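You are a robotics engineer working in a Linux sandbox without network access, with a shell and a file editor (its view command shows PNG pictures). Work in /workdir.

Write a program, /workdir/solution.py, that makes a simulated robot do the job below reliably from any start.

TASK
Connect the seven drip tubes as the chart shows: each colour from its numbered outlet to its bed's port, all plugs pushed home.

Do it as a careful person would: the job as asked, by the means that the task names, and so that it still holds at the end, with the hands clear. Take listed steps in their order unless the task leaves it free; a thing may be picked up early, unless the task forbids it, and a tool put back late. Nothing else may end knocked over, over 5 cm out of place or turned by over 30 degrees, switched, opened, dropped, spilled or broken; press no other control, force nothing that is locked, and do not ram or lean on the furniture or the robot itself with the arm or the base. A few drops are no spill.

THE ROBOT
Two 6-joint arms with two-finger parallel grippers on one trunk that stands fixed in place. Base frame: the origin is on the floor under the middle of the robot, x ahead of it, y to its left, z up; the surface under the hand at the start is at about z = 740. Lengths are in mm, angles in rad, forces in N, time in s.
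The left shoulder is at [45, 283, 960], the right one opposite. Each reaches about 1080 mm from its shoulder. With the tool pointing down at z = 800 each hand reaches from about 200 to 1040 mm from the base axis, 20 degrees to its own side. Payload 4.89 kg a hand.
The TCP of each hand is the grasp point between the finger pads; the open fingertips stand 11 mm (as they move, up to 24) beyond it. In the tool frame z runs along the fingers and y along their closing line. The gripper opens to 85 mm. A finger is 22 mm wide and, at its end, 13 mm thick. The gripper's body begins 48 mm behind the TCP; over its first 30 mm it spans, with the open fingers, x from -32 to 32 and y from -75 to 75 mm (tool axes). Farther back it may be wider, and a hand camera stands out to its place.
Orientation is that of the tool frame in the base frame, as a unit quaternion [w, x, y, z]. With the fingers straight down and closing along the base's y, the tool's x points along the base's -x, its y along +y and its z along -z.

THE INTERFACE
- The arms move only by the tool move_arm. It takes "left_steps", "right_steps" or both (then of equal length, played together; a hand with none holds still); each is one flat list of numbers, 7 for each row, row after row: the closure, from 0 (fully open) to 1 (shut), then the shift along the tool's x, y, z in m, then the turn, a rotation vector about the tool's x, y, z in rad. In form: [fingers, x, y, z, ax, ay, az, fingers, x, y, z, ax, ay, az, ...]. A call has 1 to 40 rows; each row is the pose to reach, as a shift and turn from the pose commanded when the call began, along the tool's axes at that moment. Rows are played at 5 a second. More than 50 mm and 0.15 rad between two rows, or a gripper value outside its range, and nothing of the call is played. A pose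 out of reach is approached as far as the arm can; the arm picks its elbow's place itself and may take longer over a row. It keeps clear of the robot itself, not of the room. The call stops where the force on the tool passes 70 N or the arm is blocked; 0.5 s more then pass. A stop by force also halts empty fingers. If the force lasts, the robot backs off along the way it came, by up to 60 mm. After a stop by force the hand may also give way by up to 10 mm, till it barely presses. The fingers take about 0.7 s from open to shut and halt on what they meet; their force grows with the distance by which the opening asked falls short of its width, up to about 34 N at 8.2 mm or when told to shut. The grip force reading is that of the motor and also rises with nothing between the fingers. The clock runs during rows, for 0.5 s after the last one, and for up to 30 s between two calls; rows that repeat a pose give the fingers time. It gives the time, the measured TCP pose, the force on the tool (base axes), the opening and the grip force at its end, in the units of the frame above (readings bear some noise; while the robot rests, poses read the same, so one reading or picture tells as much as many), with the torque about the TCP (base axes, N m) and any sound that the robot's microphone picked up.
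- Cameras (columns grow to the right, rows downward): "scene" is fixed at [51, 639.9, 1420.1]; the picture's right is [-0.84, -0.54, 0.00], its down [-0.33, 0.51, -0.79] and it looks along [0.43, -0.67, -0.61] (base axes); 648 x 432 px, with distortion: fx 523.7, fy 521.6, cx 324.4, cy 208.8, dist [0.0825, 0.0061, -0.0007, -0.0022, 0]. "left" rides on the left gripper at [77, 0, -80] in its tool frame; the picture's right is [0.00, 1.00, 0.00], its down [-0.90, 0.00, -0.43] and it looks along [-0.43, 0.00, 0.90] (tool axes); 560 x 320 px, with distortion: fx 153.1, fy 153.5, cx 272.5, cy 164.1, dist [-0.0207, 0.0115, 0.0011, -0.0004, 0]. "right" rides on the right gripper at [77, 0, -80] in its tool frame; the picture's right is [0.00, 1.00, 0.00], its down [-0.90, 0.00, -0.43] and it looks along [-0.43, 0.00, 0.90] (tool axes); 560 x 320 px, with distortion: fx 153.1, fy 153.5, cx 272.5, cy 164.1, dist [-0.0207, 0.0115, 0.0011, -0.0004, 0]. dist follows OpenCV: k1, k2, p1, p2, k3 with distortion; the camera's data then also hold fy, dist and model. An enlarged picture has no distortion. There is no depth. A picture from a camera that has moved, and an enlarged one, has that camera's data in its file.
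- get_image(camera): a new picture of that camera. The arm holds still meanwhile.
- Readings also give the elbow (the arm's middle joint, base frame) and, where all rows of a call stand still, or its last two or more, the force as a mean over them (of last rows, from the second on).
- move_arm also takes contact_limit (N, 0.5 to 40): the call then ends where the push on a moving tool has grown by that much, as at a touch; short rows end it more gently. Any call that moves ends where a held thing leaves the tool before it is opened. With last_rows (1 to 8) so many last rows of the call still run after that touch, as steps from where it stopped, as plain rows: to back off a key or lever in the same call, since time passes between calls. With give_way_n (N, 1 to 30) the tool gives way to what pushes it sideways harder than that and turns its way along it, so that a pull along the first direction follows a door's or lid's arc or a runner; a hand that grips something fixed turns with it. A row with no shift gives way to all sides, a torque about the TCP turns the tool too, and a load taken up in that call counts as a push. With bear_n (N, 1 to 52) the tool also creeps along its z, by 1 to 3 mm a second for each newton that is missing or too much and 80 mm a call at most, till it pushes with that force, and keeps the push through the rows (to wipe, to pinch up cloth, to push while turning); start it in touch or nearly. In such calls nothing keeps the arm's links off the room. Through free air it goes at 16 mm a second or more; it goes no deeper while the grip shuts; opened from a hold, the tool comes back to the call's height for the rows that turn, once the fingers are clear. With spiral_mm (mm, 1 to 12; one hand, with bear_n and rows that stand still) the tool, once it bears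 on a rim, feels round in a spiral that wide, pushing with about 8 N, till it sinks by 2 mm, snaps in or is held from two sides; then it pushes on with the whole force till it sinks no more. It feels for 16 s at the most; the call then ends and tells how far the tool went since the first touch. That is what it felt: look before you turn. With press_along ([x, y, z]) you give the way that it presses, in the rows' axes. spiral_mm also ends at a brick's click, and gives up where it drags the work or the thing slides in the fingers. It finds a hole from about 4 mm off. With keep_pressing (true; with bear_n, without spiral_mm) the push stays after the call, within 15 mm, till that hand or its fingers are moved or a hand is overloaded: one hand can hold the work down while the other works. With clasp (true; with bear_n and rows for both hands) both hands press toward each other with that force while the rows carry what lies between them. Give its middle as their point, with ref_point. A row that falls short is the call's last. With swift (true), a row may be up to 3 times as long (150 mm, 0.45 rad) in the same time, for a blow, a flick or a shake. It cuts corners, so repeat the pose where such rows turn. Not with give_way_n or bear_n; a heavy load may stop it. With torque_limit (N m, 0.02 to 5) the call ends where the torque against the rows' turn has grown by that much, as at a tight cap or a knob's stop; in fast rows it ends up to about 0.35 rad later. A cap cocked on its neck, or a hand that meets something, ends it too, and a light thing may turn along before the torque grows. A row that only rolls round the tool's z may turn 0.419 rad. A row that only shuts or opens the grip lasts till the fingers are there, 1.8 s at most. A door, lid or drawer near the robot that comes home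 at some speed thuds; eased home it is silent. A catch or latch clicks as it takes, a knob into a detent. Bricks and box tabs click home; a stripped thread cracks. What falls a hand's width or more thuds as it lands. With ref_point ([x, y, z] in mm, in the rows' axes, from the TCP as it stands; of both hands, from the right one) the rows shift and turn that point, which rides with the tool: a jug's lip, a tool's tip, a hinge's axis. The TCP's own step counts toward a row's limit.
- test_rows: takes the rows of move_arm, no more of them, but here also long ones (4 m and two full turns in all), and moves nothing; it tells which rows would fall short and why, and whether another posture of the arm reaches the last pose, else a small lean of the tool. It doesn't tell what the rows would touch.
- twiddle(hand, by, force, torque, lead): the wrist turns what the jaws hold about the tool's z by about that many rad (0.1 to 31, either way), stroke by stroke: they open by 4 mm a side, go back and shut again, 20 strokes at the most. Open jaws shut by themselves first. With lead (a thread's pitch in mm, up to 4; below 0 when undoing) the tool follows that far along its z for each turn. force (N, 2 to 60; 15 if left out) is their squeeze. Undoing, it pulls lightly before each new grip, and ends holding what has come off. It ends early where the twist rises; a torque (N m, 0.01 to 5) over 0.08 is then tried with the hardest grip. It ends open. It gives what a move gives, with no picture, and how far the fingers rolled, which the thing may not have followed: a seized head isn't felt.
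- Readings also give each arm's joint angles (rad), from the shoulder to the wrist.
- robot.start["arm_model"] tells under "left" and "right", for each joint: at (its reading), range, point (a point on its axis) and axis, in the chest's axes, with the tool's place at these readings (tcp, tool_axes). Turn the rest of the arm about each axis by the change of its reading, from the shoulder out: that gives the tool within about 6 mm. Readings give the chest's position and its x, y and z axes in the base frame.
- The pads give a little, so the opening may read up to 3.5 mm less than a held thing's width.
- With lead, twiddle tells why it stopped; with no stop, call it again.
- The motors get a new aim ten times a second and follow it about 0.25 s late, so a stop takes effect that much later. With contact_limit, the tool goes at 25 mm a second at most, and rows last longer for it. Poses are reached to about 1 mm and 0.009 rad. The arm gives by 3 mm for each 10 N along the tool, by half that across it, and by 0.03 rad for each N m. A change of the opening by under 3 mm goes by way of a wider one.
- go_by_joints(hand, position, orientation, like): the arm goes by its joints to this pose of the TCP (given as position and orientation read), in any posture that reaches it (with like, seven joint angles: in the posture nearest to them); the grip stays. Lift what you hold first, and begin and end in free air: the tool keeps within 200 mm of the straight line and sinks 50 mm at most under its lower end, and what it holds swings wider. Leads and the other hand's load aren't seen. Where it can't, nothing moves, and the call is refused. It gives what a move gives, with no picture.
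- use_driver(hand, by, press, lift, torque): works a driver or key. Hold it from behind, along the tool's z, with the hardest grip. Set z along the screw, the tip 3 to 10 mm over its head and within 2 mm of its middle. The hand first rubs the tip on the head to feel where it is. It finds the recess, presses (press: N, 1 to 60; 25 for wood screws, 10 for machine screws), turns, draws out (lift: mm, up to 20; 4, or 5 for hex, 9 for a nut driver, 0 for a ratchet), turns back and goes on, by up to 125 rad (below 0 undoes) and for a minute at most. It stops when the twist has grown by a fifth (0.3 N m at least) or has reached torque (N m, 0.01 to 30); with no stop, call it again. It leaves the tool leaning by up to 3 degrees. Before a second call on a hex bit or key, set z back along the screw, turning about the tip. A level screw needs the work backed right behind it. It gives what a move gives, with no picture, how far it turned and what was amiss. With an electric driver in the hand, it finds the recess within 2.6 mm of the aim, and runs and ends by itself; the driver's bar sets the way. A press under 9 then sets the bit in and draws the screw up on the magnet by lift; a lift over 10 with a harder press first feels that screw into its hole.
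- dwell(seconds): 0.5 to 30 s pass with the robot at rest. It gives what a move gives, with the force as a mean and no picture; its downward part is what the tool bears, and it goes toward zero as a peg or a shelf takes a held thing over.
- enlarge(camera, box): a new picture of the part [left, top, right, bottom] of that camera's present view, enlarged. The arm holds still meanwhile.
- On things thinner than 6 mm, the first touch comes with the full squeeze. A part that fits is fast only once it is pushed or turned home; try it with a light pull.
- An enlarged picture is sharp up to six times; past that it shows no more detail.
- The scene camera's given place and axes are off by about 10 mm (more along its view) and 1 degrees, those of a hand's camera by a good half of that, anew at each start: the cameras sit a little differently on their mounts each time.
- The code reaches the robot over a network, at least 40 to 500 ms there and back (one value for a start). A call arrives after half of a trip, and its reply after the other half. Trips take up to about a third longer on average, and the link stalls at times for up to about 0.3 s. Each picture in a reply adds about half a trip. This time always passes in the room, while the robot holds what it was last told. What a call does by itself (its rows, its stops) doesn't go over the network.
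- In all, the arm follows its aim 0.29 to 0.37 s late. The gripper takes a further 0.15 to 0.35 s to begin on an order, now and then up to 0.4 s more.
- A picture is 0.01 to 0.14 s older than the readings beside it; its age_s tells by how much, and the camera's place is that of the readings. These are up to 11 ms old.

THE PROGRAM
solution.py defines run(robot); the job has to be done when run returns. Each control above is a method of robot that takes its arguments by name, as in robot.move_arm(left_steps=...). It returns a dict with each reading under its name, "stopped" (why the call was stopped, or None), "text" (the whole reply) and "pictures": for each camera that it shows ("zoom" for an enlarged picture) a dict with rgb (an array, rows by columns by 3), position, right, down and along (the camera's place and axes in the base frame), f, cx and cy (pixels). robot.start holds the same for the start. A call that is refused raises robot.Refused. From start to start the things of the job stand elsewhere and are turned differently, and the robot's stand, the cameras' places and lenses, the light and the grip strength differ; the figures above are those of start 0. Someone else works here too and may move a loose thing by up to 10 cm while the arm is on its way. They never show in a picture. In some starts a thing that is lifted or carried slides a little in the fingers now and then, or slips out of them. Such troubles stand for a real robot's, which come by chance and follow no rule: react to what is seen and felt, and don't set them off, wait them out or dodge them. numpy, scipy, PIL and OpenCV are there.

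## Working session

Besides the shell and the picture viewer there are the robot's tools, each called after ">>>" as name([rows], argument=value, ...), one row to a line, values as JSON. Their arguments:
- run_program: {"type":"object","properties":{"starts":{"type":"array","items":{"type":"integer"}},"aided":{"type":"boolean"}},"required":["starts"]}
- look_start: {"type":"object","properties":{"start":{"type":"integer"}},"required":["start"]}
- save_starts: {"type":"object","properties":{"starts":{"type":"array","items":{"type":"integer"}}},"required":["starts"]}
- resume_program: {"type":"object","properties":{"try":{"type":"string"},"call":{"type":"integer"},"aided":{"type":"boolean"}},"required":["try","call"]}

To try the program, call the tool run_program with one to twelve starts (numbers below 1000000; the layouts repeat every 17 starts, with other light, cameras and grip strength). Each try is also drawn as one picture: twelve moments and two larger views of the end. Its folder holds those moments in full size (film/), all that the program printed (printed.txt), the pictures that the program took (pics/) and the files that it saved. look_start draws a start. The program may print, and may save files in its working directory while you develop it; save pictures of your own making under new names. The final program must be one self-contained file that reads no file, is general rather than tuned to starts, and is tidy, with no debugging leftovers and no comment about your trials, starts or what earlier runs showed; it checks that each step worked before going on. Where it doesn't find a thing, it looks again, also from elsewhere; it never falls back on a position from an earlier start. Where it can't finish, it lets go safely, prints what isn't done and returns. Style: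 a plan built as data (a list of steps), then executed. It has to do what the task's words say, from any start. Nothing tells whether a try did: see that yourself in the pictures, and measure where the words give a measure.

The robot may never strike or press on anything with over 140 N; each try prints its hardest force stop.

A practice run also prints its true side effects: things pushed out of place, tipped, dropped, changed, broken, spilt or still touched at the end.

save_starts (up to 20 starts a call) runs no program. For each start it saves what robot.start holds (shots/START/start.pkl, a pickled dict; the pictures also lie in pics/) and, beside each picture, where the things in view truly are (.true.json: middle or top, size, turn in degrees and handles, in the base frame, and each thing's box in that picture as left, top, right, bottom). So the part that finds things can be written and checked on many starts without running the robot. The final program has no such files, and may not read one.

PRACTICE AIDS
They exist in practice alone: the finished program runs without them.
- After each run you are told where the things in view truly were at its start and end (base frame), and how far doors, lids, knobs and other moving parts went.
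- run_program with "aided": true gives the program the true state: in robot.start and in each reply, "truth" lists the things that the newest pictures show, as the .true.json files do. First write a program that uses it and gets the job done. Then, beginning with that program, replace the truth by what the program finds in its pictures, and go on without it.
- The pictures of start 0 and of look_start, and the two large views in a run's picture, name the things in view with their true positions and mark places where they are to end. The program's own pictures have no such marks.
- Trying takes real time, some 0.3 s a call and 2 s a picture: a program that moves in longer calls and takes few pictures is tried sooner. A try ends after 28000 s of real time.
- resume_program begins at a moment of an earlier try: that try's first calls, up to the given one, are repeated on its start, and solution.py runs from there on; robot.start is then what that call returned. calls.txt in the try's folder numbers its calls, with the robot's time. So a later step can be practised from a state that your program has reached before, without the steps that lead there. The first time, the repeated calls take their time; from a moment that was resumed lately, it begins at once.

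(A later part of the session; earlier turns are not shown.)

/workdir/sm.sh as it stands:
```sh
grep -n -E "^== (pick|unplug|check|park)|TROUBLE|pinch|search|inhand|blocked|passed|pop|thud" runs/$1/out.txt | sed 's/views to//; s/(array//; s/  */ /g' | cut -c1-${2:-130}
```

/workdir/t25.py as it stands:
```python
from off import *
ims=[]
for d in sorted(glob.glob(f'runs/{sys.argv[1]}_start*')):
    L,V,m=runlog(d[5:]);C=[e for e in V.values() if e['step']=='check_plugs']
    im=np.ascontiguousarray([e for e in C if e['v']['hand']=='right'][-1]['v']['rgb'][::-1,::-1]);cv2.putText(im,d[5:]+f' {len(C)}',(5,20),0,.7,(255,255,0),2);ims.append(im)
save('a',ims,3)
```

View /workdir/v/a.png

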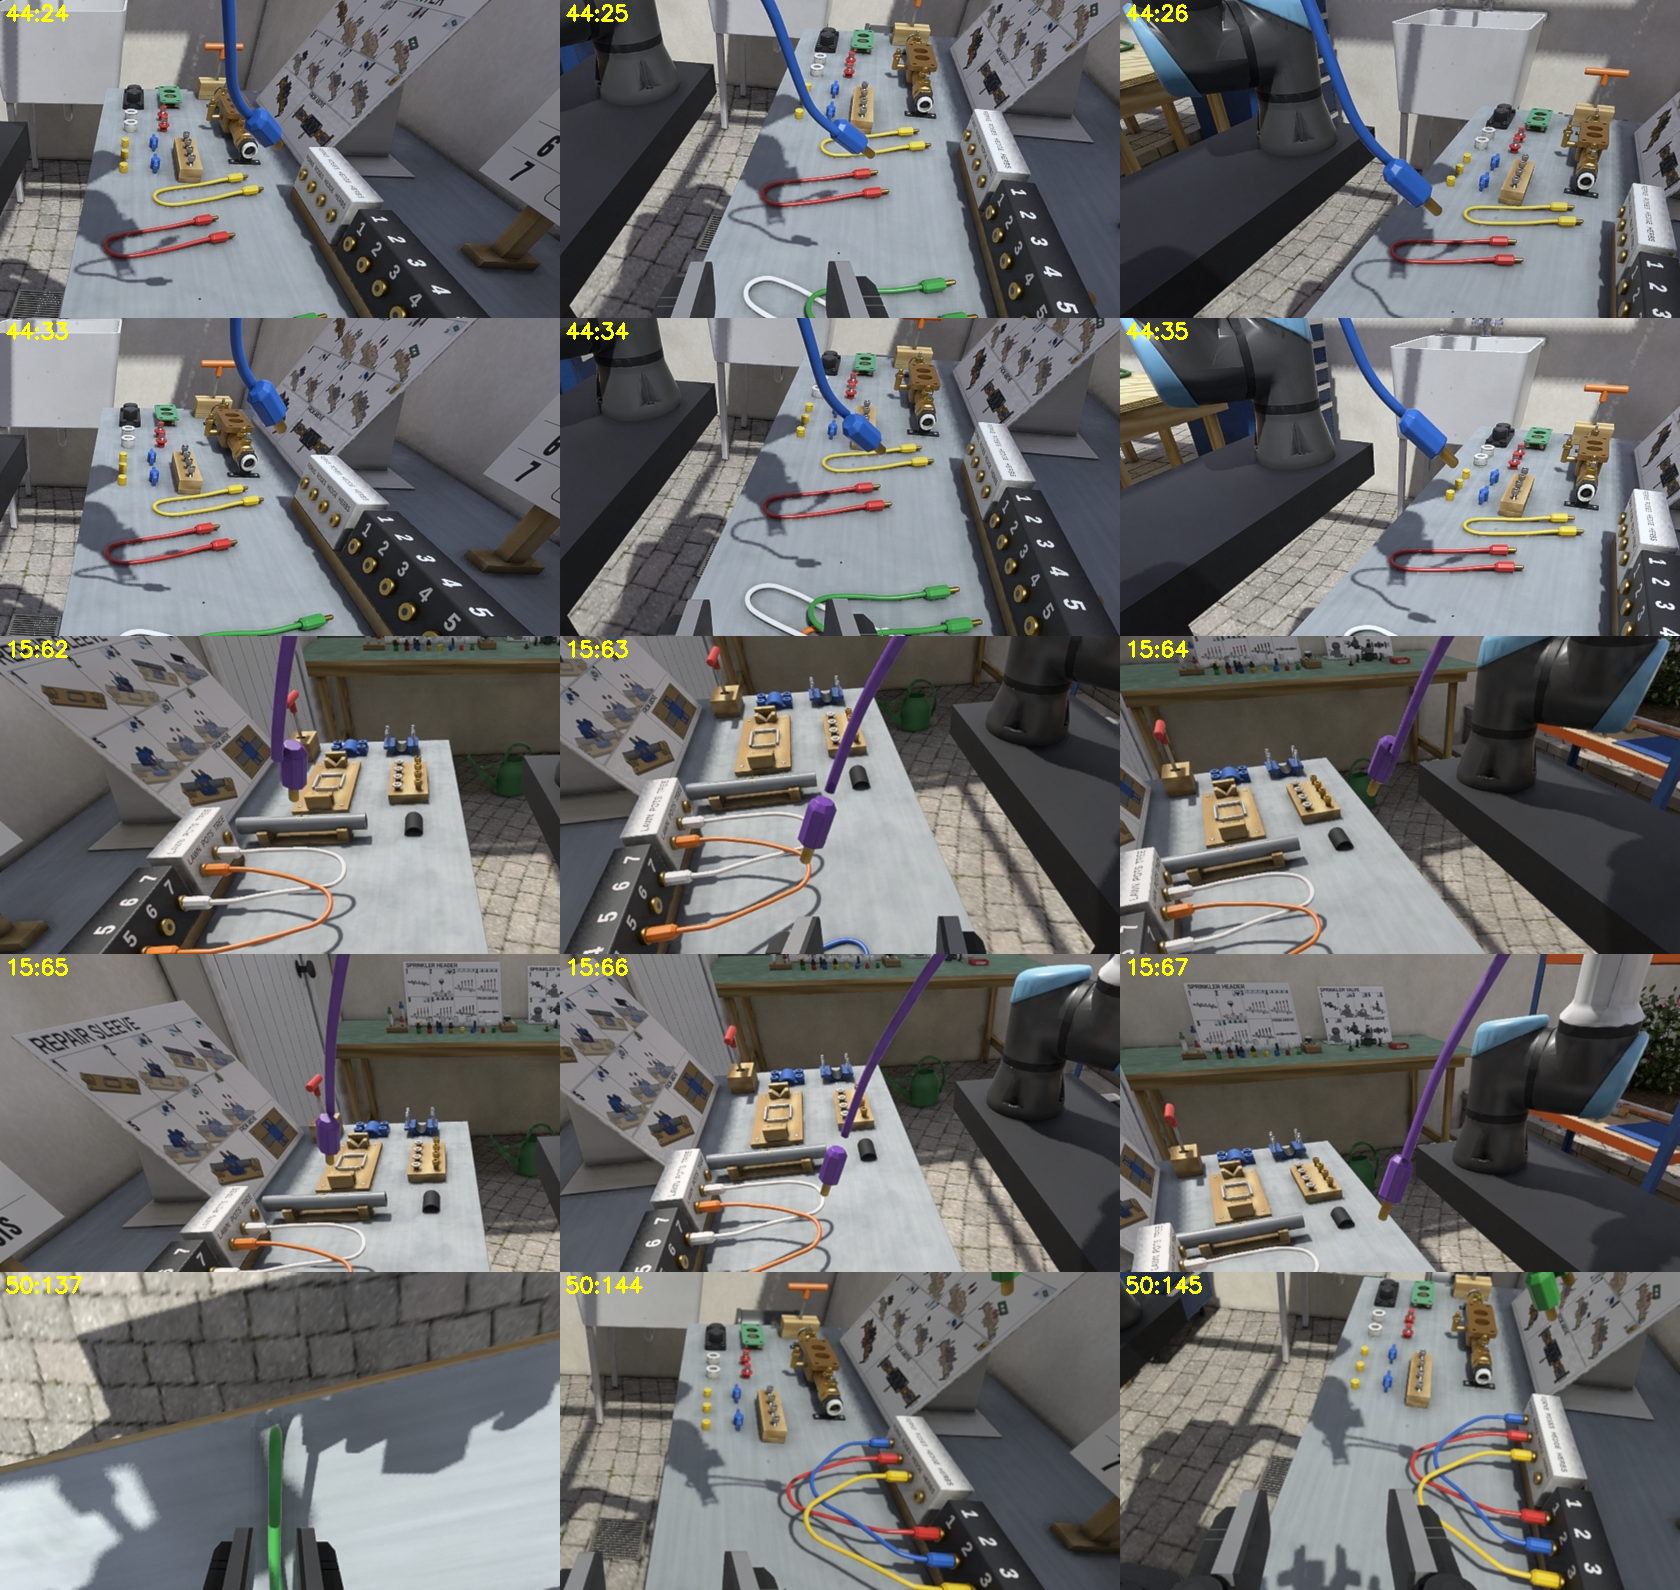

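>>> run_program(starts=[17002,85007,170008,340011,510013,680003,850016,1712,3404,5109,6805,8501])

```text
start 17002: the program ran to its end; ended at 1130 s after 538 calls; force stops 0; side effects: none; picture: runs/034_start17002/film.png
truly, at the start (base frame, mm): red drip tube middle [476.0, 174.0, 744.0]; red plug middle [570.0, 134.0, 747.0], turned -99.0 degrees; red plug middle [578.0, 181.0, 747.0], turned -99.0 degrees; blue drip tube middle [498.0, -157.0, 744.0]; blue plug middle [581.0, -217.0, 747.0], turned -112.0 degrees; blue plug middle [599.0, -172.0, 747.0], turned -112.0 degrees; yellow drip tube middle [340.0, 169.0, 745.0]; yellow plug middle [447.0, 177.0, 748.0], turned -70.0 degrees; yellow plug middle [406.0, 256.0, 747.0], turned -52.0 degrees; green drip tube middle [380.0, 55.0, 744.0]; green plug middle [475.0, 18.0, 747.0], turned -98.0 degrees; green plug middle [481.0, 65.0, 747.0], turned -98.0 degrees; orange drip tube middle [508.0, -260.0, 744.0]; orange plug middle [609.0, -270.0, 747.0], turned -110.0 degrees; orange plug middle [593.0, -316.0, 747.0], turned -110.0 degrees; purple drip tube middle [320.0, -281.0, 744.0]
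truly, at the end (base frame, mm): red drip tube middle [541.0, 111.0, 780.0]; red plug middle [633.0, 185.0, 790.0], turned 91.0 degrees; red plug middle [633.0, 40.0, 790.0], turned 90.0 degrees; blue drip tube middle [553.0, 113.0, 787.0]; blue plug middle [633.0, 1.0, 790.0], turned -91.0 degrees; blue plug middle [633.0, 225.0, 790.0], turned -88.0 degrees; yellow drip tube middle [545.0, 52.0, 793.0]; yellow plug middle [633.0, 145.0, 790.0], turned 91.0 degrees; yellow plug middle [633.0, -40.0, 790.0], turned 90.0 degrees; green drip tube middle [545.0, 13.0, 788.0]; green plug middle [633.0, 105.0, 790.0], turned 91.0 degrees; green plug middle [633.0, -80.0, 790.0], turned 90.0 degrees; orange drip tube middle [541.0, -193.0, 777.0]; orange plug middle [634.0, -120.0, 790.0], turned -90.0 degrees; orange plug middle [633.0, -264.0, 790.0], turned -91.0 degrees; purple drip tube middle [545.0, -252.0, 791.0]
plug_in: stopped in row 11 (left hand): the held thing left the tool; the commanded pose is now the measured one

start 85007: the program ran to its end; ended at 1428 s after 624 calls; force stops 0; side effects: none; picture: runs/034_start85007/film.png
truly, at the start (base frame, mm): red drip tube middle [474.0, 198.0, 751.0]; red plug middle [554.0, 136.0, 747.0], turned -113.0 degrees; red plug middle [573.0, 180.0, 747.0], turned -113.0 degrees; blue drip tube middle [444.0, 5.0, 744.0]; blue plug middle [545.0, 10.0, 747.0], turned -74.0 degrees; blue plug middle [532.0, 56.0, 747.0], turned -74.0 degrees; yellow drip tube middle [322.0, 210.0, 744.0]; yellow plug middle [423.0, 225.0, 747.0], turned -68.0 degrees; yellow plug middle [405.0, 269.0, 747.0], turned -68.0 degrees; green drip tube middle [393.0, 181.0, 744.0]; green plug middle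 [467.0, 153.0, 747.0], turned -125.0 degrees; green plug middle [495.0, 192.0, 747.0], turned -125.0 degrees; orange drip tube middle [475.0, -207.0, 750.0]; orange plug middle [567.0, -247.0, 747.0], turned -127.0 degrees; orange plug middle [538.0, -286.0, 748.0], turned -127.0 degrees; purple drip tube middle [371.0, -322.0, 744.0]
truly, at the end (base frame, mm): red drip tube middle [490.0, 165.0, 779.0]; red plug middle [583.0, 90.0, 790.0], turned -90.0 degrees; red plug middle [583.0, 235.0, 790.0], turned -89.0 degrees; blue drip tube middle [503.0, 164.0, 787.0]; blue plug middle [583.0, 51.0, 790.0], turned -91.0 degrees; blue plug middle [583.0, 275.0, 790.0], turned -88.0 degrees; yellow drip tube middle [495.0, 104.0, 786.0]; yellow plug middle [583.0, 10.0, 790.0], turned -90.0 degrees; yellow plug middle [583.0, 195.0, 790.0], turned -89.0 degrees; green drip tube middle [498.0, 57.0, 788.0]; green plug middle [583.0, -30.0, 790.0], turned -90.0 degrees; green plug middle [583.0, 155.0, 790.0], turned 93.0 degrees; orange drip tube middle [490.0, -144.0, 781.0]; orange plug middle [583.0, -70.0, 790.0], turned -90.0 degrees; orange plug middle [583.0, -214.0, 790.0], turned -91.0 degrees; purple drip tube middle [495.0, -203.0, 792.0]
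take_plug: no green plug was seen dangling
take_plug: no green plug was seen dangling
take_plug: no green plug was seen dangling

start 170008: the program ran to its end; ended at 1133 s after 494 calls; force stops 0; side effects: none; picture: runs/034_start170008/film.png
truly, at the start (base frame, mm): red drip tube middle [416.0, 100.0, 744.0]; red plug middle [508.0, 57.0, 747.0], turned -102.0 degrees; red plug middle [518.0, 104.0, 747.0], turned -102.0 degrees; blue drip tube middle [412.0, -81.0, 747.0]; blue plug middle [513.0, -83.0, 748.0], turned -77.0 degrees; blue plug middle [502.0, -36.0, 747.0], turned -77.0 degrees; yellow drip tube middle [399.0, 252.0, 744.0]; yellow plug middle [488.0, 210.0, 747.0], turned -108.0 degrees; yellow plug middle [503.0, 255.0, 747.0], turned -108.0 degrees; green drip tube middle [298.0, -50.0, 744.0]; green plug middle [400.0, -61.0, 747.0], turned -83.0 degrees; green plug middle [393.0, -13.0, 747.0], turned -83.0 degrees; orange drip tube middle [409.0, -255.0, 744.0]; orange plug middle [502.0, -217.0, 747.0], turned -83.0 degrees; orange plug middle [512.0, -272.0, 747.0], turned -86.0 degrees; purple drip tube middle [370.0, -306.0, 748.0]
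truly, at the end (base frame, mm): red drip tube middle [441.0, 114.0, 778.0]; red plug middle [533.0, 40.0, 790.0], turned -90.0 degrees; red plug middle [533.0, 185.0, 790.0], turned -89.0 degrees; blue drip tube middle [452.0, 113.0, 785.0]; blue plug middle [533.0, 1.0, 790.0], turned -91.0 degrees; blue plug middle [533.0, 225.0, 790.0], turned -88.0 degrees; yellow drip tube middle [445.0, 55.0, 790.0]; yellow plug middle [533.0, 145.0, 790.0], turned 91.0 degrees; yellow plug middle [533.0, -40.0, 790.0], turned 89.0 degrees; green drip tube middle [445.0, 13.0, 789.0]; green plug middle [533.0, -80.0, 790.0], turned -90.0 degrees; green plug middle [533.0, 105.0, 790.0], turned -88.0 degrees; orange drip tube middle [441.0, -193.0, 780.0]; orange plug middle [533.0, -265.0, 790.0], turned 89.0 degrees; orange plug middle [534.0, -120.0, 790.0], turned 90.0 degrees; purple drip tube middle [445.0, -252.0, 787.0]

start 340011: the program ran to its end; ended at 1121 s after 510 calls; force stops 0; side effects: none; picture: runs/034_start340011/film.png
truly, at the start (base frame, mm): red drip tube middle [298.0, 184.0, 744.0]; red plug middle [384.0, 129.0, 747.0], turned -109.0 degrees; red plug middle [400.0, 174.0, 747.0], turned -109.0 degrees; blue drip tube middle [356.0, -2.0, 744.0]; blue plug middle [453.0, -33.0, 747.0], turned -94.0 degrees; blue plug middle [457.0, 15.0, 747.0], turned -94.0 degrees; yellow drip tube middle [460.0, 195.0, 744.0]; yellow plug middle [559.0, 162.0, 747.0], turned -87.0 degrees; yellow plug middle [556.0, 210.0, 747.0], turned -87.0 degrees; green drip tube middle [447.0, 97.0, 744.0]; green plug middle [544.0, 74.0, 747.0], turned -95.0 degrees; green plug middle [548.0, 122.0, 747.0], turned -95.0 degrees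; orange drip tube middle [454.0, -96.0, 744.0]; orange plug middle [551.0, -125.0, 747.0], turned -121.0 degrees; orange plug middle [527.0, -167.0, 747.0], turned -121.0 degrees; purple drip tube middle [443.0, -305.0, 744.0]
truly, at the end (base frame, mm): red drip tube middle [489.0, 164.0, 787.0]; red plug middle [583.0, 90.0, 790.0], turned -90.0 degrees; red plug middle [583.0, 235.0, 790.0], turned -89.0 degrees; blue drip tube middle [503.0, 163.0, 782.0]; blue plug middle [583.0, 51.0, 790.0], turned -92.0 degrees; blue plug middle [583.0, 275.0, 790.0], turned -88.0 degrees; yellow drip tube middle [496.0, 99.0, 780.0]; yellow plug middle [583.0, 195.0, 790.0], turned 91.0 degrees; yellow plug middle [583.0, 10.0, 790.0], turned 90.0 degrees; green drip tube middle [497.0, 62.0, 773.0]; green plug middle [583.0, -30.0, 790.0], turned -90.0 degrees; green plug middle [583.0, 155.0, 790.0], turned -88.0 degrees; orange drip tube middle [490.0, -144.0, 781.0]; orange plug middle [583.0, -70.0, 790.0], turned -90.0 degrees; orange plug middle [584.0, -215.0, 790.0], turned -91.0 degrees; purple drip tube middle [497.0, -202.0, 779.0]

start 510013: the program ran to its end; ended at 1191 s after 497 calls; force stops 0; side effects: none; picture: runs/034_start510013/film.png
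truly, at the start (base frame, mm): red drip tube middle [463.0, 47.0, 744.0]; red plug middle [561.0, 20.0, 747.0], turned -91.0 degrees; red plug middle [563.0, 68.0, 747.0], turned -92.0 degrees; blue drip tube middle [451.0, -45.0, 744.0]; blue plug middle [534.0, -104.0, 747.0], turned -112.0 degrees; blue plug middle [552.0, -59.0, 747.0], turned -112.0 degrees; yellow drip tube middle [271.0, 156.0, 744.0]; yellow plug middle [372.0, 170.0, 747.0], turned -68.0 degrees; yellow plug middle [354.0, 215.0, 747.0], turned -68.0 degrees; green drip tube middle [424.0, 145.0, 744.0]; green plug middle [508.0, 111.0, 747.0], turned -116.0 degrees; green plug middle [529.0, 154.0, 747.0], turned -116.0 degrees; orange drip tube middle [470.0, -320.0, 751.0]; orange plug middle [550.0, -259.0, 747.0], turned -65.0 degrees; orange plug middle [570.0, -302.0, 747.0], turned -65.0 degrees; purple drip tube middle [369.0, -298.0, 744.0]
truly, at the end (base frame, mm): red drip tube middle [490.0, 114.0, 780.0]; red plug middle [583.0, 40.0, 790.0], turned -90.0 degrees; red plug middle [583.0, 185.0, 790.0], turned -89.0 degrees; blue drip tube middle [503.0, 114.0, 790.0]; blue plug middle [583.0, 225.0, 790.0], turned 91.0 degrees; blue plug middle [583.0, 1.0, 790.0], turned 89.0 degrees; yellow drip tube middle [495.0, 52.0, 796.0]; yellow plug middle [583.0, 145.0, 790.0], turned 91.0 degrees; yellow plug middle [583.0, -40.0, 790.0], turned 90.0 degrees; green drip tube middle [498.0, 21.0, 794.0]; green plug middle [583.0, 105.0, 790.0], turned 91.0 degrees; green plug middle [583.0, -80.0, 790.0], turned 89.0 degrees; orange drip tube middle [491.0, -193.0, 779.0]; orange plug middle [584.0, -264.0, 790.0], turned 89.0 degrees; orange plug middle [584.0, -120.0,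 790.0], turned 90.0 degrees; purple drip tube middle [495.0, -252.0, 787.0]

start 680003: the program ran to its end; ended at 1079 s after 500 calls; force stops 0; side effects: none; picture: runs/034_start680003/film.png
truly, at the start (base frame, mm): red drip tube middle [450.0, 127.0, 744.0]; red plug middle [530.0, 58.0, 747.0], turned -102.0 degrees; red plug middle [539.0, 105.0, 747.0], turned -101.0 degrees; blue drip tube middle [336.0, 32.0, 744.0]; blue plug middle [408.0, -43.0, 752.0], turned -122.0 degrees; blue plug middle [437.0, 13.0, 747.0], turned -116.0 degrees; yellow drip tube middle [388.0, 259.0, 744.0]; yellow plug middle [480.0, 216.0, 747.0], turned -101.0 degrees; yellow plug middle [490.0, 263.0, 747.0], turned -101.0 degrees; green drip tube middle [450.0, 250.0, 755.0]; green plug middle [401.0, 167.0, 752.0], turned -41.0 degrees; green plug middle [424.0, 158.0, 753.0], turned -7.0 degrees; orange drip tube middle [471.0, -194.0, 744.0]; orange plug middle [535.0, -114.0, 747.0], turned -53.0 degrees; orange plug middle [563.0, -152.0, 747.0], turned -52.0 degrees; purple drip tube middle [364.0, -245.0, 745.0]
truly, at the end (base frame, mm): red drip tube middle [492.0, 152.0, 785.0]; red plug middle [583.0, 235.0, 790.0], turned 91.0 degrees; red plug middle [583.0, 90.0, 790.0], turned 90.0 degrees; blue drip tube middle [504.0, 163.0, 780.0]; blue plug middle [583.0, 50.0, 790.0], turned -91.0 degrees; blue plug middle [583.0, 274.0, 790.0], turned -88.0 degrees; yellow drip tube middle [495.0, 104.0, 785.0]; yellow plug middle [583.0, 10.0, 790.0], turned -90.0 degrees; yellow plug middle [583.0, 195.0, 790.0], turned -89.0 degrees; green drip tube middle [496.0, 64.0, 779.0]; green plug middle [583.0, -30.0, 790.0],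 turned -91.0 degrees; green plug middle [583.0, 155.0, 790.0], turned -89.0 degrees; orange drip tube middle [490.0, -142.0, 783.0]; orange plug middle [583.0, -70.0, 790.0], turned -90.0 degrees; orange plug middle [583.0, -215.0, 790.0], turned -91.0 degrees; purple drip tube middle [495.0, -202.0, 785.0]

start 850016: the program ran to its end; ended at 1006 s after 493 calls; force stops 0; side effects: none; picture: runs/034_start850016/film.png
truly, at the start (base frame, mm): red drip tube middle [752.0, 159.0, 744.0]; red plug middle [852.0, 139.0, 747.0], turned -88.0 degrees; red plug middle [851.0, 187.0, 747.0], turned -88.0 degrees; blue drip tube middle [740.0, 61.0, 750.0]; blue plug middle [832.0, 27.0, 747.0], turned -104.0 degrees; blue plug middle [844.0, 74.0, 747.0], turned -104.0 degrees; yellow drip tube middle [584.0, 192.0, 744.0]; yellow plug middle [681.0, 224.0, 747.0], turned -58.0 degrees; yellow plug middle [655.0, 265.0, 747.0], turned -58.0 degrees; green drip tube middle [671.0, 39.0, 744.0]; green plug middle [772.0, 57.0, 747.0], turned -66.0 degrees; green plug middle [752.0, 101.0, 747.0], turned -66.0 degrees; orange drip tube middle [704.0, -183.0, 744.0]; orange plug middle [805.0, -166.0, 747.0], turned -94.0 degrees; orange plug middle [802.0, -214.0, 747.0], turned -94.0 degrees; purple drip tube middle [768.0, -227.0, 745.0]
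truly, at the end (base frame, mm): red drip tube middle [790.0, 164.0, 779.0]; red plug middle [883.0, 90.0, 790.0], turned -90.0 degrees; red plug middle [883.0, 235.0, 790.0], turned -89.0 degrees; blue drip tube middle [803.0, 162.0, 786.0]; blue plug middle [883.0, 51.0, 790.0], turned -92.0 degrees; blue plug middle [883.0, 275.0, 790.0], turned -88.0 degrees; yellow drip tube middle [795.0, 104.0, 787.0]; yellow plug middle [883.0, 10.0, 790.0], turned -90.0 degrees; yellow plug middle [883.0, 195.0, 790.0], turned -89.0 degrees; green drip tube middle [795.0, 63.0, 785.0]; green plug middle [883.0, 155.0, 790.0], turned 91.0 degrees; green plug middle [883.0, -30.0, 790.0], turned 90.0 degrees; orange drip tube middle [791.0, -144.0, 779.0]; orange plug middle [883.0, -70.0, 790.0], turned -90.0 degrees; orange plug middle [883.0, -214.0, 790.0], turned -91.0 degrees; purple drip tube middle [796.0, -199.0, 779.0]

start 1712: the program ran to its end; ended at 1048 s after 516 calls; force stops 0; side effects: none; picture: runs/034_start1712/film.png
truly, at the start (base frame, mm): red drip tube middle [456.0, 342.0, 744.0]; red plug middle [552.0, 310.0, 747.0], turned -95.0 degrees; red plug middle [556.0, 356.0, 747.0], turned -96.0 degrees; blue drip tube middle [459.0, 244.0, 744.0]; blue plug middle [546.0, 191.0, 747.0], turned -108.0 degrees; blue plug middle [560.0, 237.0, 747.0], turned -108.0 degrees; yellow drip tube middle [476.0, 413.0, 748.0]; yellow plug middle [486.0, 518.0, 748.0], turned 161.0 degrees; yellow plug middle [556.0, 483.0, 748.0], turned 146.0 degrees; green drip tube middle [394.0, 136.0, 744.0]; green plug middle [473.0, 71.0, 747.0], turned -115.0 degrees; green plug middle [494.0, 115.0, 747.0], turned -116.0 degrees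; orange drip tube middle [474.0, -111.0, 746.0]; orange plug middle [572.0, -117.0, 747.0], turned -100.0 degrees; orange plug middle [563.0, -167.0, 747.0], turned -103.0 degrees; purple drip tube middle [380.0, -94.0, 744.0]
truly, at the end (base frame, mm): red drip tube middle [490.0, 264.0, 789.0]; red plug middle [583.0, 190.0, 790.0], turned -90.0 degrees; red plug middle [583.0, 335.0, 790.0], turned -89.0 degrees; blue drip tube middle [503.0, 263.0, 783.0]; blue plug middle [583.0, 150.0, 790.0], turned -90.0 degrees; blue plug middle [583.0, 374.0, 790.0], turned -88.0 degrees; yellow drip tube middle [495.0, 203.0, 785.0]; yellow plug middle [583.0, 295.0, 790.0], turned 91.0 degrees; yellow plug middle [583.0, 110.0, 790.0], turned 90.0 degrees; green drip tube middle [497.0, 164.0, 773.0]; green plug middle [583.0, 70.0, 790.0], turned -91.0 degrees; green plug middle [583.0, 255.0, 790.0], turned -88.0 degrees; orange drip tube middle [491.0, -37.0, 782.0]; orange plug middle [583.0, 30.0, 790.0], turned -89.0 degrees; orange plug middle [583.0, -115.0, 790.0], turned -91.0 degrees; purple drip tube middle [495.0, -103.0, 787.0]
pick_up_tube: the fingers missed the orange tube

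start 3404: the program ran to its end; ended at 1116 s after 495 calls; force stops 0; side effects: none; picture: runs/034_start3404/film.png
truly, at the start (base frame, mm): red drip tube middle [409.0, 183.0, 744.0]; red plug middle [504.0, 147.0, 747.0], turned -97.0 degrees; red plug middle [510.0, 195.0, 747.0], turned -97.0 degrees; blue drip tube middle [422.0, -193.0, 744.0]; blue plug middle [516.0, -151.0, 747.0], turned -52.0 degrees; blue plug middle [479.0, -106.0, 747.0], turned -47.0 degrees; yellow drip tube middle [237.0, 234.0, 744.0]; yellow plug middle [315.0, 166.0, 747.0], turned -116.0 degrees; yellow plug middle [340.0, 225.0, 747.0], turned -110.0 degrees; green drip tube middle [424.0, 72.0, 744.0]; green plug middle [522.0, 45.0, 747.0], turned -92.0 degrees; green plug middle [524.0, 93.0, 747.0], turned -92.0 degrees; orange drip tube middle [402.0, -259.0, 746.0]; orange plug middle [488.0, -308.0, 748.0], turned -133.0 degrees; orange plug middle [470.0, -334.0, 747.0], turned -125.0 degrees; purple drip tube middle [249.0, -361.0, 744.0]
truly, at the end (base frame, mm): red drip tube middle [440.0, 114.0, 785.0]; red plug middle [533.0, 40.0, 790.0], turned -90.0 degrees; red plug middle [533.0, 185.0, 790.0], turned -89.0 degrees; blue drip tube middle [453.0, 113.0, 792.0]; blue plug middle [533.0, 225.0, 790.0], turned 92.0 degrees; blue plug middle [533.0, 0.0, 790.0], turned 89.0 degrees; yellow drip tube middle [445.0, 53.0, 788.0]; yellow plug middle [533.0, 145.0, 790.0], turned 91.0 degrees; yellow plug middle [533.0, -40.0, 790.0], turned 89.0 degrees; green drip tube middle [446.0, 14.0, 778.0]; green plug middle [533.0, -80.0, 790.0], turned -91.0 degrees; green plug middle [533.0, 105.0, 790.0], turned -89.0 degrees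; orange drip tube middle [442.0, -193.0, 778.0]; orange plug middle [534.0, -265.0, 790.0], turned 89.0 degrees; orange plug middle [533.0, -120.0, 790.0], turned 90.0 degrees; purple drip tube middle [445.0, -252.0, 785.0]

start 5109: the program ran to its end; ended at 1139 s after 508 calls; force stops 0; side effects: none; picture: runs/034_start5109/film.png
truly, at the start (base frame, mm): red drip tube middle [560.0, 311.0, 744.0]; red plug middle [651.0, 351.0, 747.0], turned -58.0 degrees; red plug middle [626.0, 392.0, 747.0], turned -58.0 degrees; blue drip tube middle [557.0, -6.0, 750.0]; blue plug middle [659.0, -6.0, 748.0], turned -77.0 degrees; blue plug middle [648.0, 39.0, 748.0], turned -77.0 degrees; yellow drip tube middle [417.0, 379.0, 744.0]; yellow plug middle [499.0, 319.0, 747.0], turned -112.0 degrees; yellow plug middle [518.0, 363.0, 747.0], turned -113.0 degrees; green drip tube middle [508.0, 140.0, 744.0]; green plug middle [600.0, 184.0, 747.0], turned -51.0 degrees; green plug middle [569.0, 221.0, 747.0], turned -51.0 degrees; orange drip tube middle [389.0, -91.0, 745.0]; orange plug middle [486.0, -61.0, 750.0], turned -86.0 degrees; orange plug middle [489.0, -100.0, 747.0], turned -82.0 degrees; purple drip tube middle [496.0, -55.0, 748.0]
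truly, at the end (base frame, mm): red drip tube middle [591.0, 265.0, 781.0]; red plug middle [683.0, 335.0, 790.0], turned 91.0 degrees; red plug middle [683.0, 190.0, 790.0], turned 90.0 degrees; blue drip tube middle [603.0, 263.0, 791.0]; blue plug middle [684.0, 150.0, 790.0], turned -90.0 degrees; blue plug middle [683.0, 374.0, 790.0], turned -88.0 degrees; yellow drip tube middle [595.0, 202.0, 788.0]; yellow plug middle [683.0, 295.0, 790.0], turned 91.0 degrees; yellow plug middle [683.0, 110.0, 790.0], turned 90.0 degrees; green drip tube middle [595.0, 164.0, 781.0]; green plug middle [683.0, 70.0, 790.0], turned -91.0 degrees; green plug middle [683.0, 255.0, 790.0], turned -89.0 degrees; orange drip tube middle [590.0, -44.0, 784.0]; orange plug middle [683.0, 30.0, 790.0], turned -90.0 degrees; orange plug middle [683.0, -115.0, 790.0], turned -91.0 degrees; purple drip tube middle [595.0, -104.0, 786.0]

start 6805: the program ran to its end; ended at 1003 s after 494 calls; force stops 0; side effects: none; picture: runs/034_start6805/film.png
truly, at the start (base frame, mm): red drip tube middle [510.0, 278.0, 744.0]; red plug middle [610.0, 258.0, 747.0], turned -88.0 degrees; red plug middle [609.0, 306.0, 747.0], turned -88.0 degrees; blue drip tube middle [482.0, 115.0, 750.0]; blue plug middle [553.0, 51.0, 748.0], turned 39.0 degrees; blue plug middle [571.0, 75.0, 748.0], turned 73.0 degrees; yellow drip tube middle [546.0, 379.0, 744.0]; yellow plug middle [640.0, 383.0, 747.0], turned -87.0 degrees; yellow plug middle [637.0, 431.0, 747.0], turned -87.0 degrees; green drip tube middle [483.0, 121.0, 746.0]; green plug middle [581.0, 163.0, 747.0], turned -51.0 degrees; green plug middle [523.0, 219.0, 748.0], turned -38.0 degrees; orange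 drip tube middle [521.0, -133.0, 747.0]; orange plug middle [585.0, -52.0, 747.0], turned -56.0 degrees; orange plug middle [611.0, -92.0, 747.0], turned -56.0 degrees; purple drip tube middle [475.0, -231.0, 744.0]
truly, at the end (base frame, mm): red drip tube middle [540.0, 213.0, 787.0]; red plug middle [633.0, 285.0, 790.0], turned 92.0 degrees; red plug middle [633.0, 140.0, 790.0], turned 90.0 degrees; blue drip tube middle [553.0, 213.0, 794.0]; blue plug middle [633.0, 325.0, 790.0], turned 91.0 degrees; blue plug middle [633.0, 101.0, 790.0], turned 88.0 degrees; yellow drip tube middle [546.0, 158.0, 788.0]; yellow plug middle [633.0, 245.0, 790.0], turned 92.0 degrees; yellow plug middle [633.0, 60.0, 790.0], turned 90.0 degrees; green drip tube middle [545.0, 114.0, 792.0]; green plug middle [633.0, 205.0, 790.0], turned 91.0 degrees; green plug middle [633.0, 20.0, 790.0], turned 90.0 degrees; orange drip tube middle [541.0, -97.0, 781.0]; orange plug middle [633.0, -20.0, 790.0], turned -90.0 degrees; orange plug middle [633.0, -164.0, 790.0], turned -91.0 degrees; purple drip tube middle [545.0, -152.0, 788.0]

start 8501: the program ran to its end; ended at 1106 s after 500 calls; force stops 0; side effects: none; picture: runs/034_start8501/film.png
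truly, at the start (base frame, mm): red drip tube middle [576.0, 54.0, 746.0]; red plug middle [676.0, 61.0, 747.0], turned -73.0 degrees; red plug middle [662.0, 107.0, 748.0], turned -73.0 degrees; blue drip tube middle [567.0, -105.0, 746.0]; blue plug middle [667.0, -134.0, 747.0], turned -82.0 degrees; blue plug middle [660.0, -86.0, 747.0], turned -83.0 degrees; yellow drip tube middle [540.0, 223.0, 744.0]; yellow plug middle [641.0, 239.0, 747.0], turned -67.0 degrees; yellow plug middle [622.0, 283.0, 747.0], turned -67.0 degrees; green drip tube middle [541.0, -12.0, 744.0]; green plug middle [642.0, 10.0, 747.0], turned -60.0 degrees; green plug middle [618.0, 51.0, 747.0], turned -60.0 degrees; orange drip tube middle [564.0, -269.0, 747.0]; orange plug middle [655.0, -249.0, 747.0], turned -93.0 degrees; orange plug middle [653.0, -297.0, 747.0], turned -93.0 degrees; purple drip tube middle [414.0, -229.0, 744.0]
truly, at the end (base frame, mm): red drip tube middle [590.0, 163.0, 778.0]; red plug middle [683.0, 90.0, 790.0], turned -90.0 degrees; red plug middle [683.0, 235.0, 790.0], turned -89.0 degrees; blue drip tube middle [605.0, 169.0, 787.0]; blue plug middle [683.0, 50.0, 790.0], turned -91.0 degrees; blue plug middle [683.0, 274.0, 790.0], turned -88.0 degrees; yellow drip tube middle [595.0, 103.0, 784.0]; yellow plug middle [683.0, 10.0, 790.0], turned -91.0 degrees; yellow plug middle [683.0, 195.0, 790.0], turned -89.0 degrees; green drip tube middle [596.0, 66.0, 780.0]; green plug middle [683.0, -30.0, 790.0], turned -91.0 degrees; green plug middle [683.0, 155.0, 790.0], turned -89.0 degrees; orange drip tube middle [594.0, -148.0, 783.0]; orange plug middle [683.0, -215.0, 790.0], turned 88.0 degrees; orange plug middle [683.0, -70.0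, 790.0], turned 90.0 degrees; purple drip tube middle [595.0, -203.0, 788.0]
```

```bash
cd /workdir; python t25.py 034; for d in runs/034_*; do echo $d inhand $(grep -c inhand $d/out.txt) search $(grep -c search $d/out.txt) thud $(grep -c thud $d/out.txt) snap $(grep -c snap $d/out.txt); done; for s in 85007 17002; do echo "--- $s"; sh sm.sh 034_start$s 140 | grep -B7 -A8 TROUBLE; done
```

```text
runs/034_start170008 inhand 14 search 14 thud 0 snap 14
runs/034_start17002 inhand 15 search 19 thud 0 snap 14
runs/034_start1712 inhand 14 search 15 thud 0 snap 14
runs/034_start340011 inhand 16 search 14 thud 0 snap 14
runs/034_start3404 inhand 14 search 14 thud 1 snap 14
runs/034_start510013 inhand 15 search 14 thud 0 snap 14
runs/034_start5109 inhand 15 search 15 thud 0 snap 14
runs/034_start680003 inhand 14 search 15 thud 0 snap 14
runs/034_start6805 inhand 14 search 14 thud 0 snap 14
runs/034_start850016 inhand 14 search 14 thud 1 snap 14
runs/034_start85007 inhand 14 search 28 thud 0 snap 14
runs/034_start8501 inhand 14 search 15 thud 1 snap 14
--- 85007
456:== pick_up_tube () yellow call 424 cpu 121
460: pinch green [-216.1 182.2] [0.8 0.5] 136
478: search 138 [-169.3 47.7 244.7] [-19. -38. -90.] 0.44 next []
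490: search 141 [-257.1 -98.7 229.3] [ 84. 31. -44.] 0.0 next [0.0, 0.0]
494: search 144 [-245.7 -23.8 244.1] [-78. 47. -42.] 0.0 next [0.0, 0.0]
498: search 147 [-320.7 -135.6 110.7] [-29. -47. -83.] 0.0 next [0.0, 0.0]
502: search 150 [-265.3 -115.3 199.2] [ 70. 33. -63.] 0.0 next [0.0, 0.0]
503:!! TROUBLE no green plug was seen dangling
513: search 153 [-261.2 -114.8 229.3] [ 61. -19. -77.] 0.0 next [0.0, 0.0]
517: search 156 [-247.7 -29.4 239.6] [-96. 19. -19.] 0.0 next [0.0, 0.0]
521: search 159 [-341.6 -204.4 56.4] [-31. -47. -83.] 0.0 next [0.0, 0.0]
525: search 162 [-267.9 -120.2 197.1] [ 65. 4. -76.] 0.0 next [0.0, 0.0]
526:!! TROUBLE no green plug was seen dangling
536: search 165 [-257.9 -113.6 225.8] [ 85. 31. -43.] 0.0 next [0.0, 0.0]
540: search 168 [-261.5 -32.7 236.2] [44. 89. 12.] 0.0 next [0.0, 0.0]
544: search 171 [-322.4 -131.2 112. ] [-46. -45. -77.] 0.0 next [0.0, 0.0]
548: search 174 [-268.2 -125.4 198.9] [ 65. 13. -75.] 0.0 next [0.0, 0.0]
549:!! TROUBLE no green plug was seen dangling
558:== pick_up_tube () green call 546 cpu 209
562: pinch green [-307.6 -239.4] [0.1 1. ] 180
581: search 182 [-169.7 10.8 219.3] [-22. -62. -76.] 0.57 next [0.27, 0.27]
585: search 185 [-170. 10.8 219.6] [-23. -60. -76.] 0.49 next []
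597: search 188 [-216.5 118.7 165.7] [ -6. 12. -99.] 0.59 next []
609: inhand 191 [-2.73 0. -2.67] 28.9 0.7
623: inhand 195 [3.17 0. 1.47] 19.3 0.75
632:== check_plugs () green call 619 cpu 229
--- 17002
20:== pick_up_tube () None call 27 cpu 11
30: pinch red [-173.9 227.7] [ 1. -0.2] 22
48: search 24 [-204.4 80.8 179.4] [ 37. 13. -92.] 0.67 next []
60: search 27 [-191.7 77.2 175.8] [ 46. -16. -87.] 0.69 next []
72: inhand 30 [0.16 0. 0.06] 20.1 0.76
74:!! TROUBLE stopped in row 11 (left hand): the held thing left the tool; the commanded pose is now the measured one
84: search 32 [-129.7 64.8 166.6] [ 28. -46. -84.] 0.16 next [0.09, 0.06]
88: search 35 [-129.9 65. 166.8] [ 28. -45. -85.] 0.37 next [0.31, 0.31]
92: search 38 [-115.3 35.5 142. ] [ 81. -3. -58.] 0.12 next [0.09, 0.08]
96: search 41 [-129.4 63.8 166. ] [ 29. -49. -82.] 0.64 next [0.16, 0.06]
108: inhand 44 [ 0.1 0. -0.37] 21.1 0.76
122: inhand 48 [2.59 0. 0.57] 19.3 0.75
131:== pick_up_tube () red call 131 cpu 53
140: pinch blue [-193.5 -83.6] [ 0.8 -0.5] 55
```

View /workdir/v/a.png

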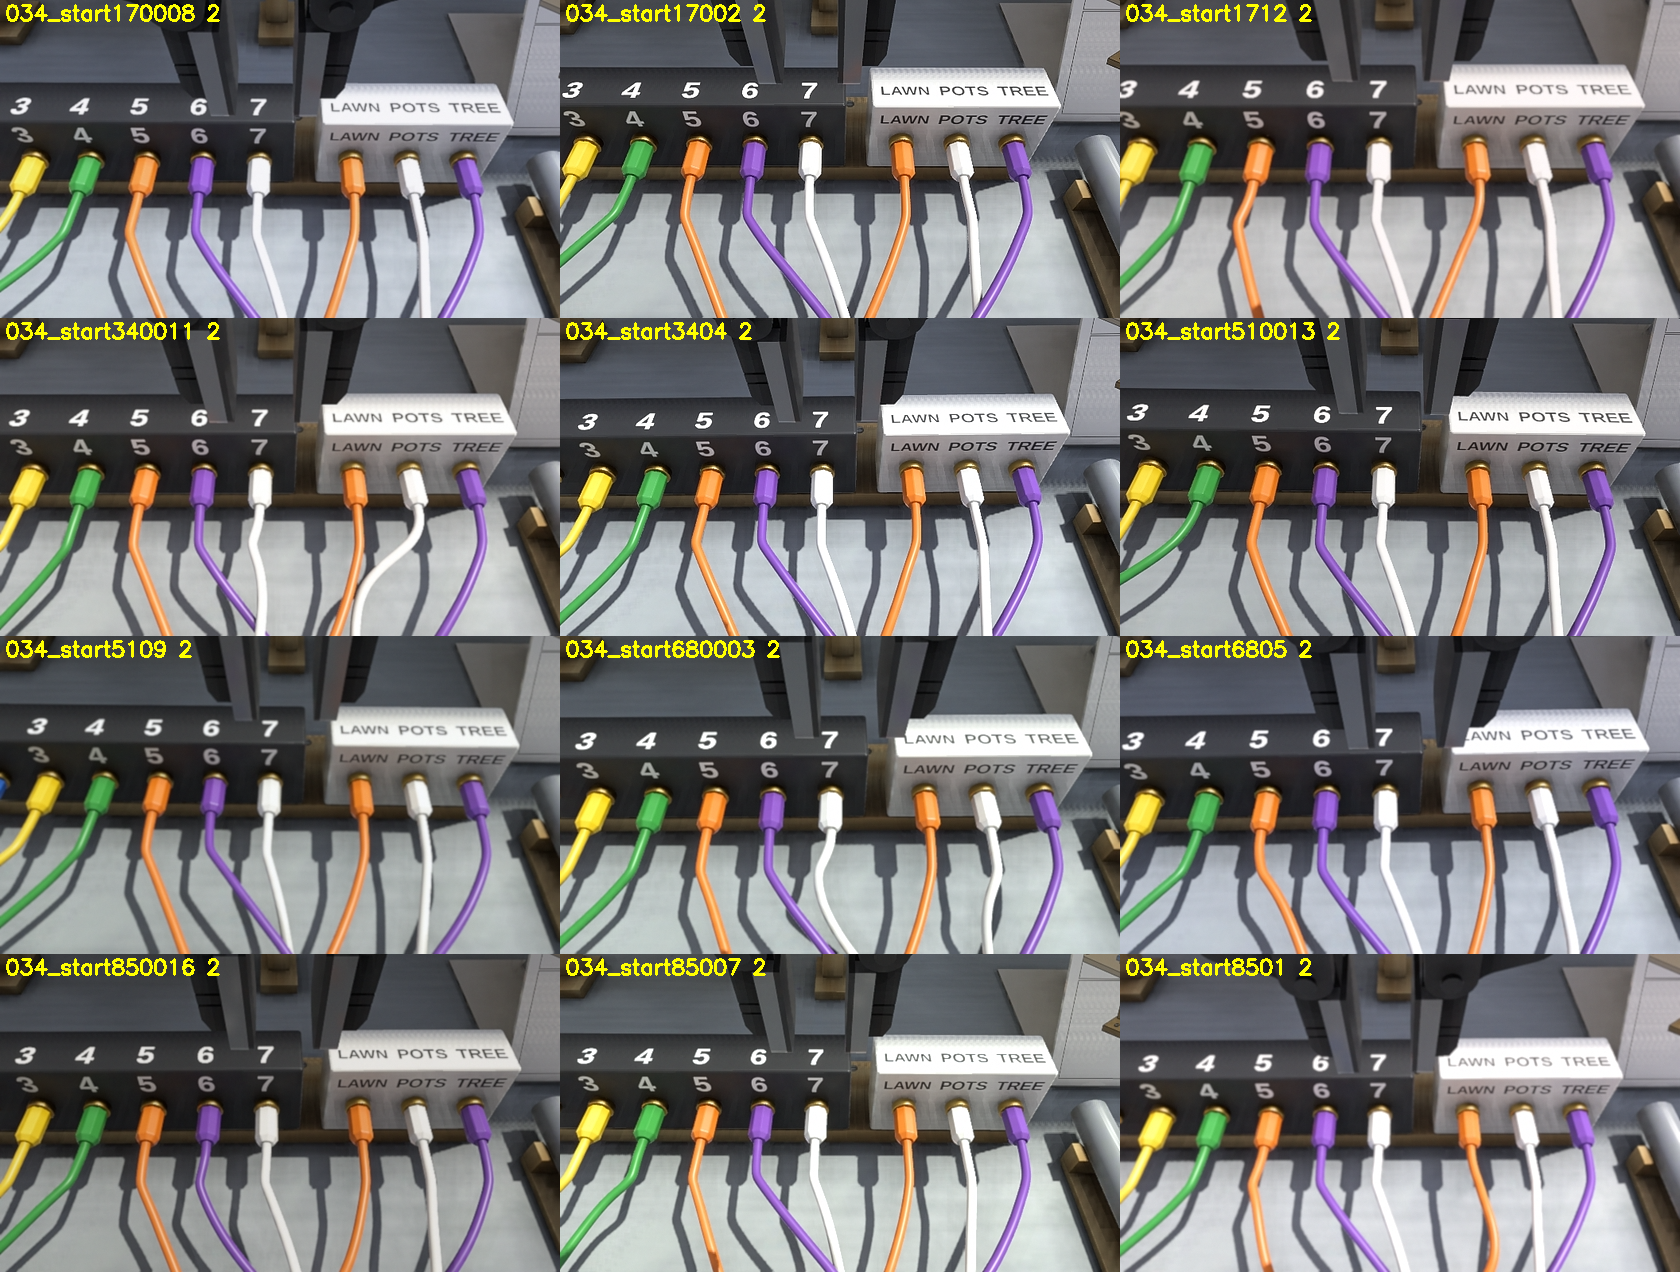

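```bash
cd /workdir && ls && wc -l src/*.py && awk 'length>120' src/[a-e]_*.py; diff -r src src_v033 && echo same
```

```text
ba0.py
cal0.npy
devlib.py
down_test.py
e1.py
e2.py
e3.py
e4.py
e5.py
faults.py
flip_test.py
kin.py
lean_test.py
mk.sh
mkres.py
mont.py
montage.py
obs.pkl
off.py
pics
plugdim.py
probe_cam.py
probe_reach.py
res.py
runs
shots
sm.sh
solution.py
src
src_v021
src_v022
src_v024
src_v027
src_v033
start0
t1.py
t10.py
t11.py
t12.py
t13.py
t14.py
t15.py
t16.py
t17.py
t18.py
t19.py
t2.py
t20.py
t21.py
t22.py
t23.py
t24.py
t25.py
t3.py
t4.py
t5.py
t6.py
t7.py
t8.py
t9.py
v
  231 src/a_core.py
  106 src/b_manifold.py
  193 src/c_bench.py
  100 src/d_plug.py
   66 src/dev.py
  472 src/e_job.py
 1168 total
same
```

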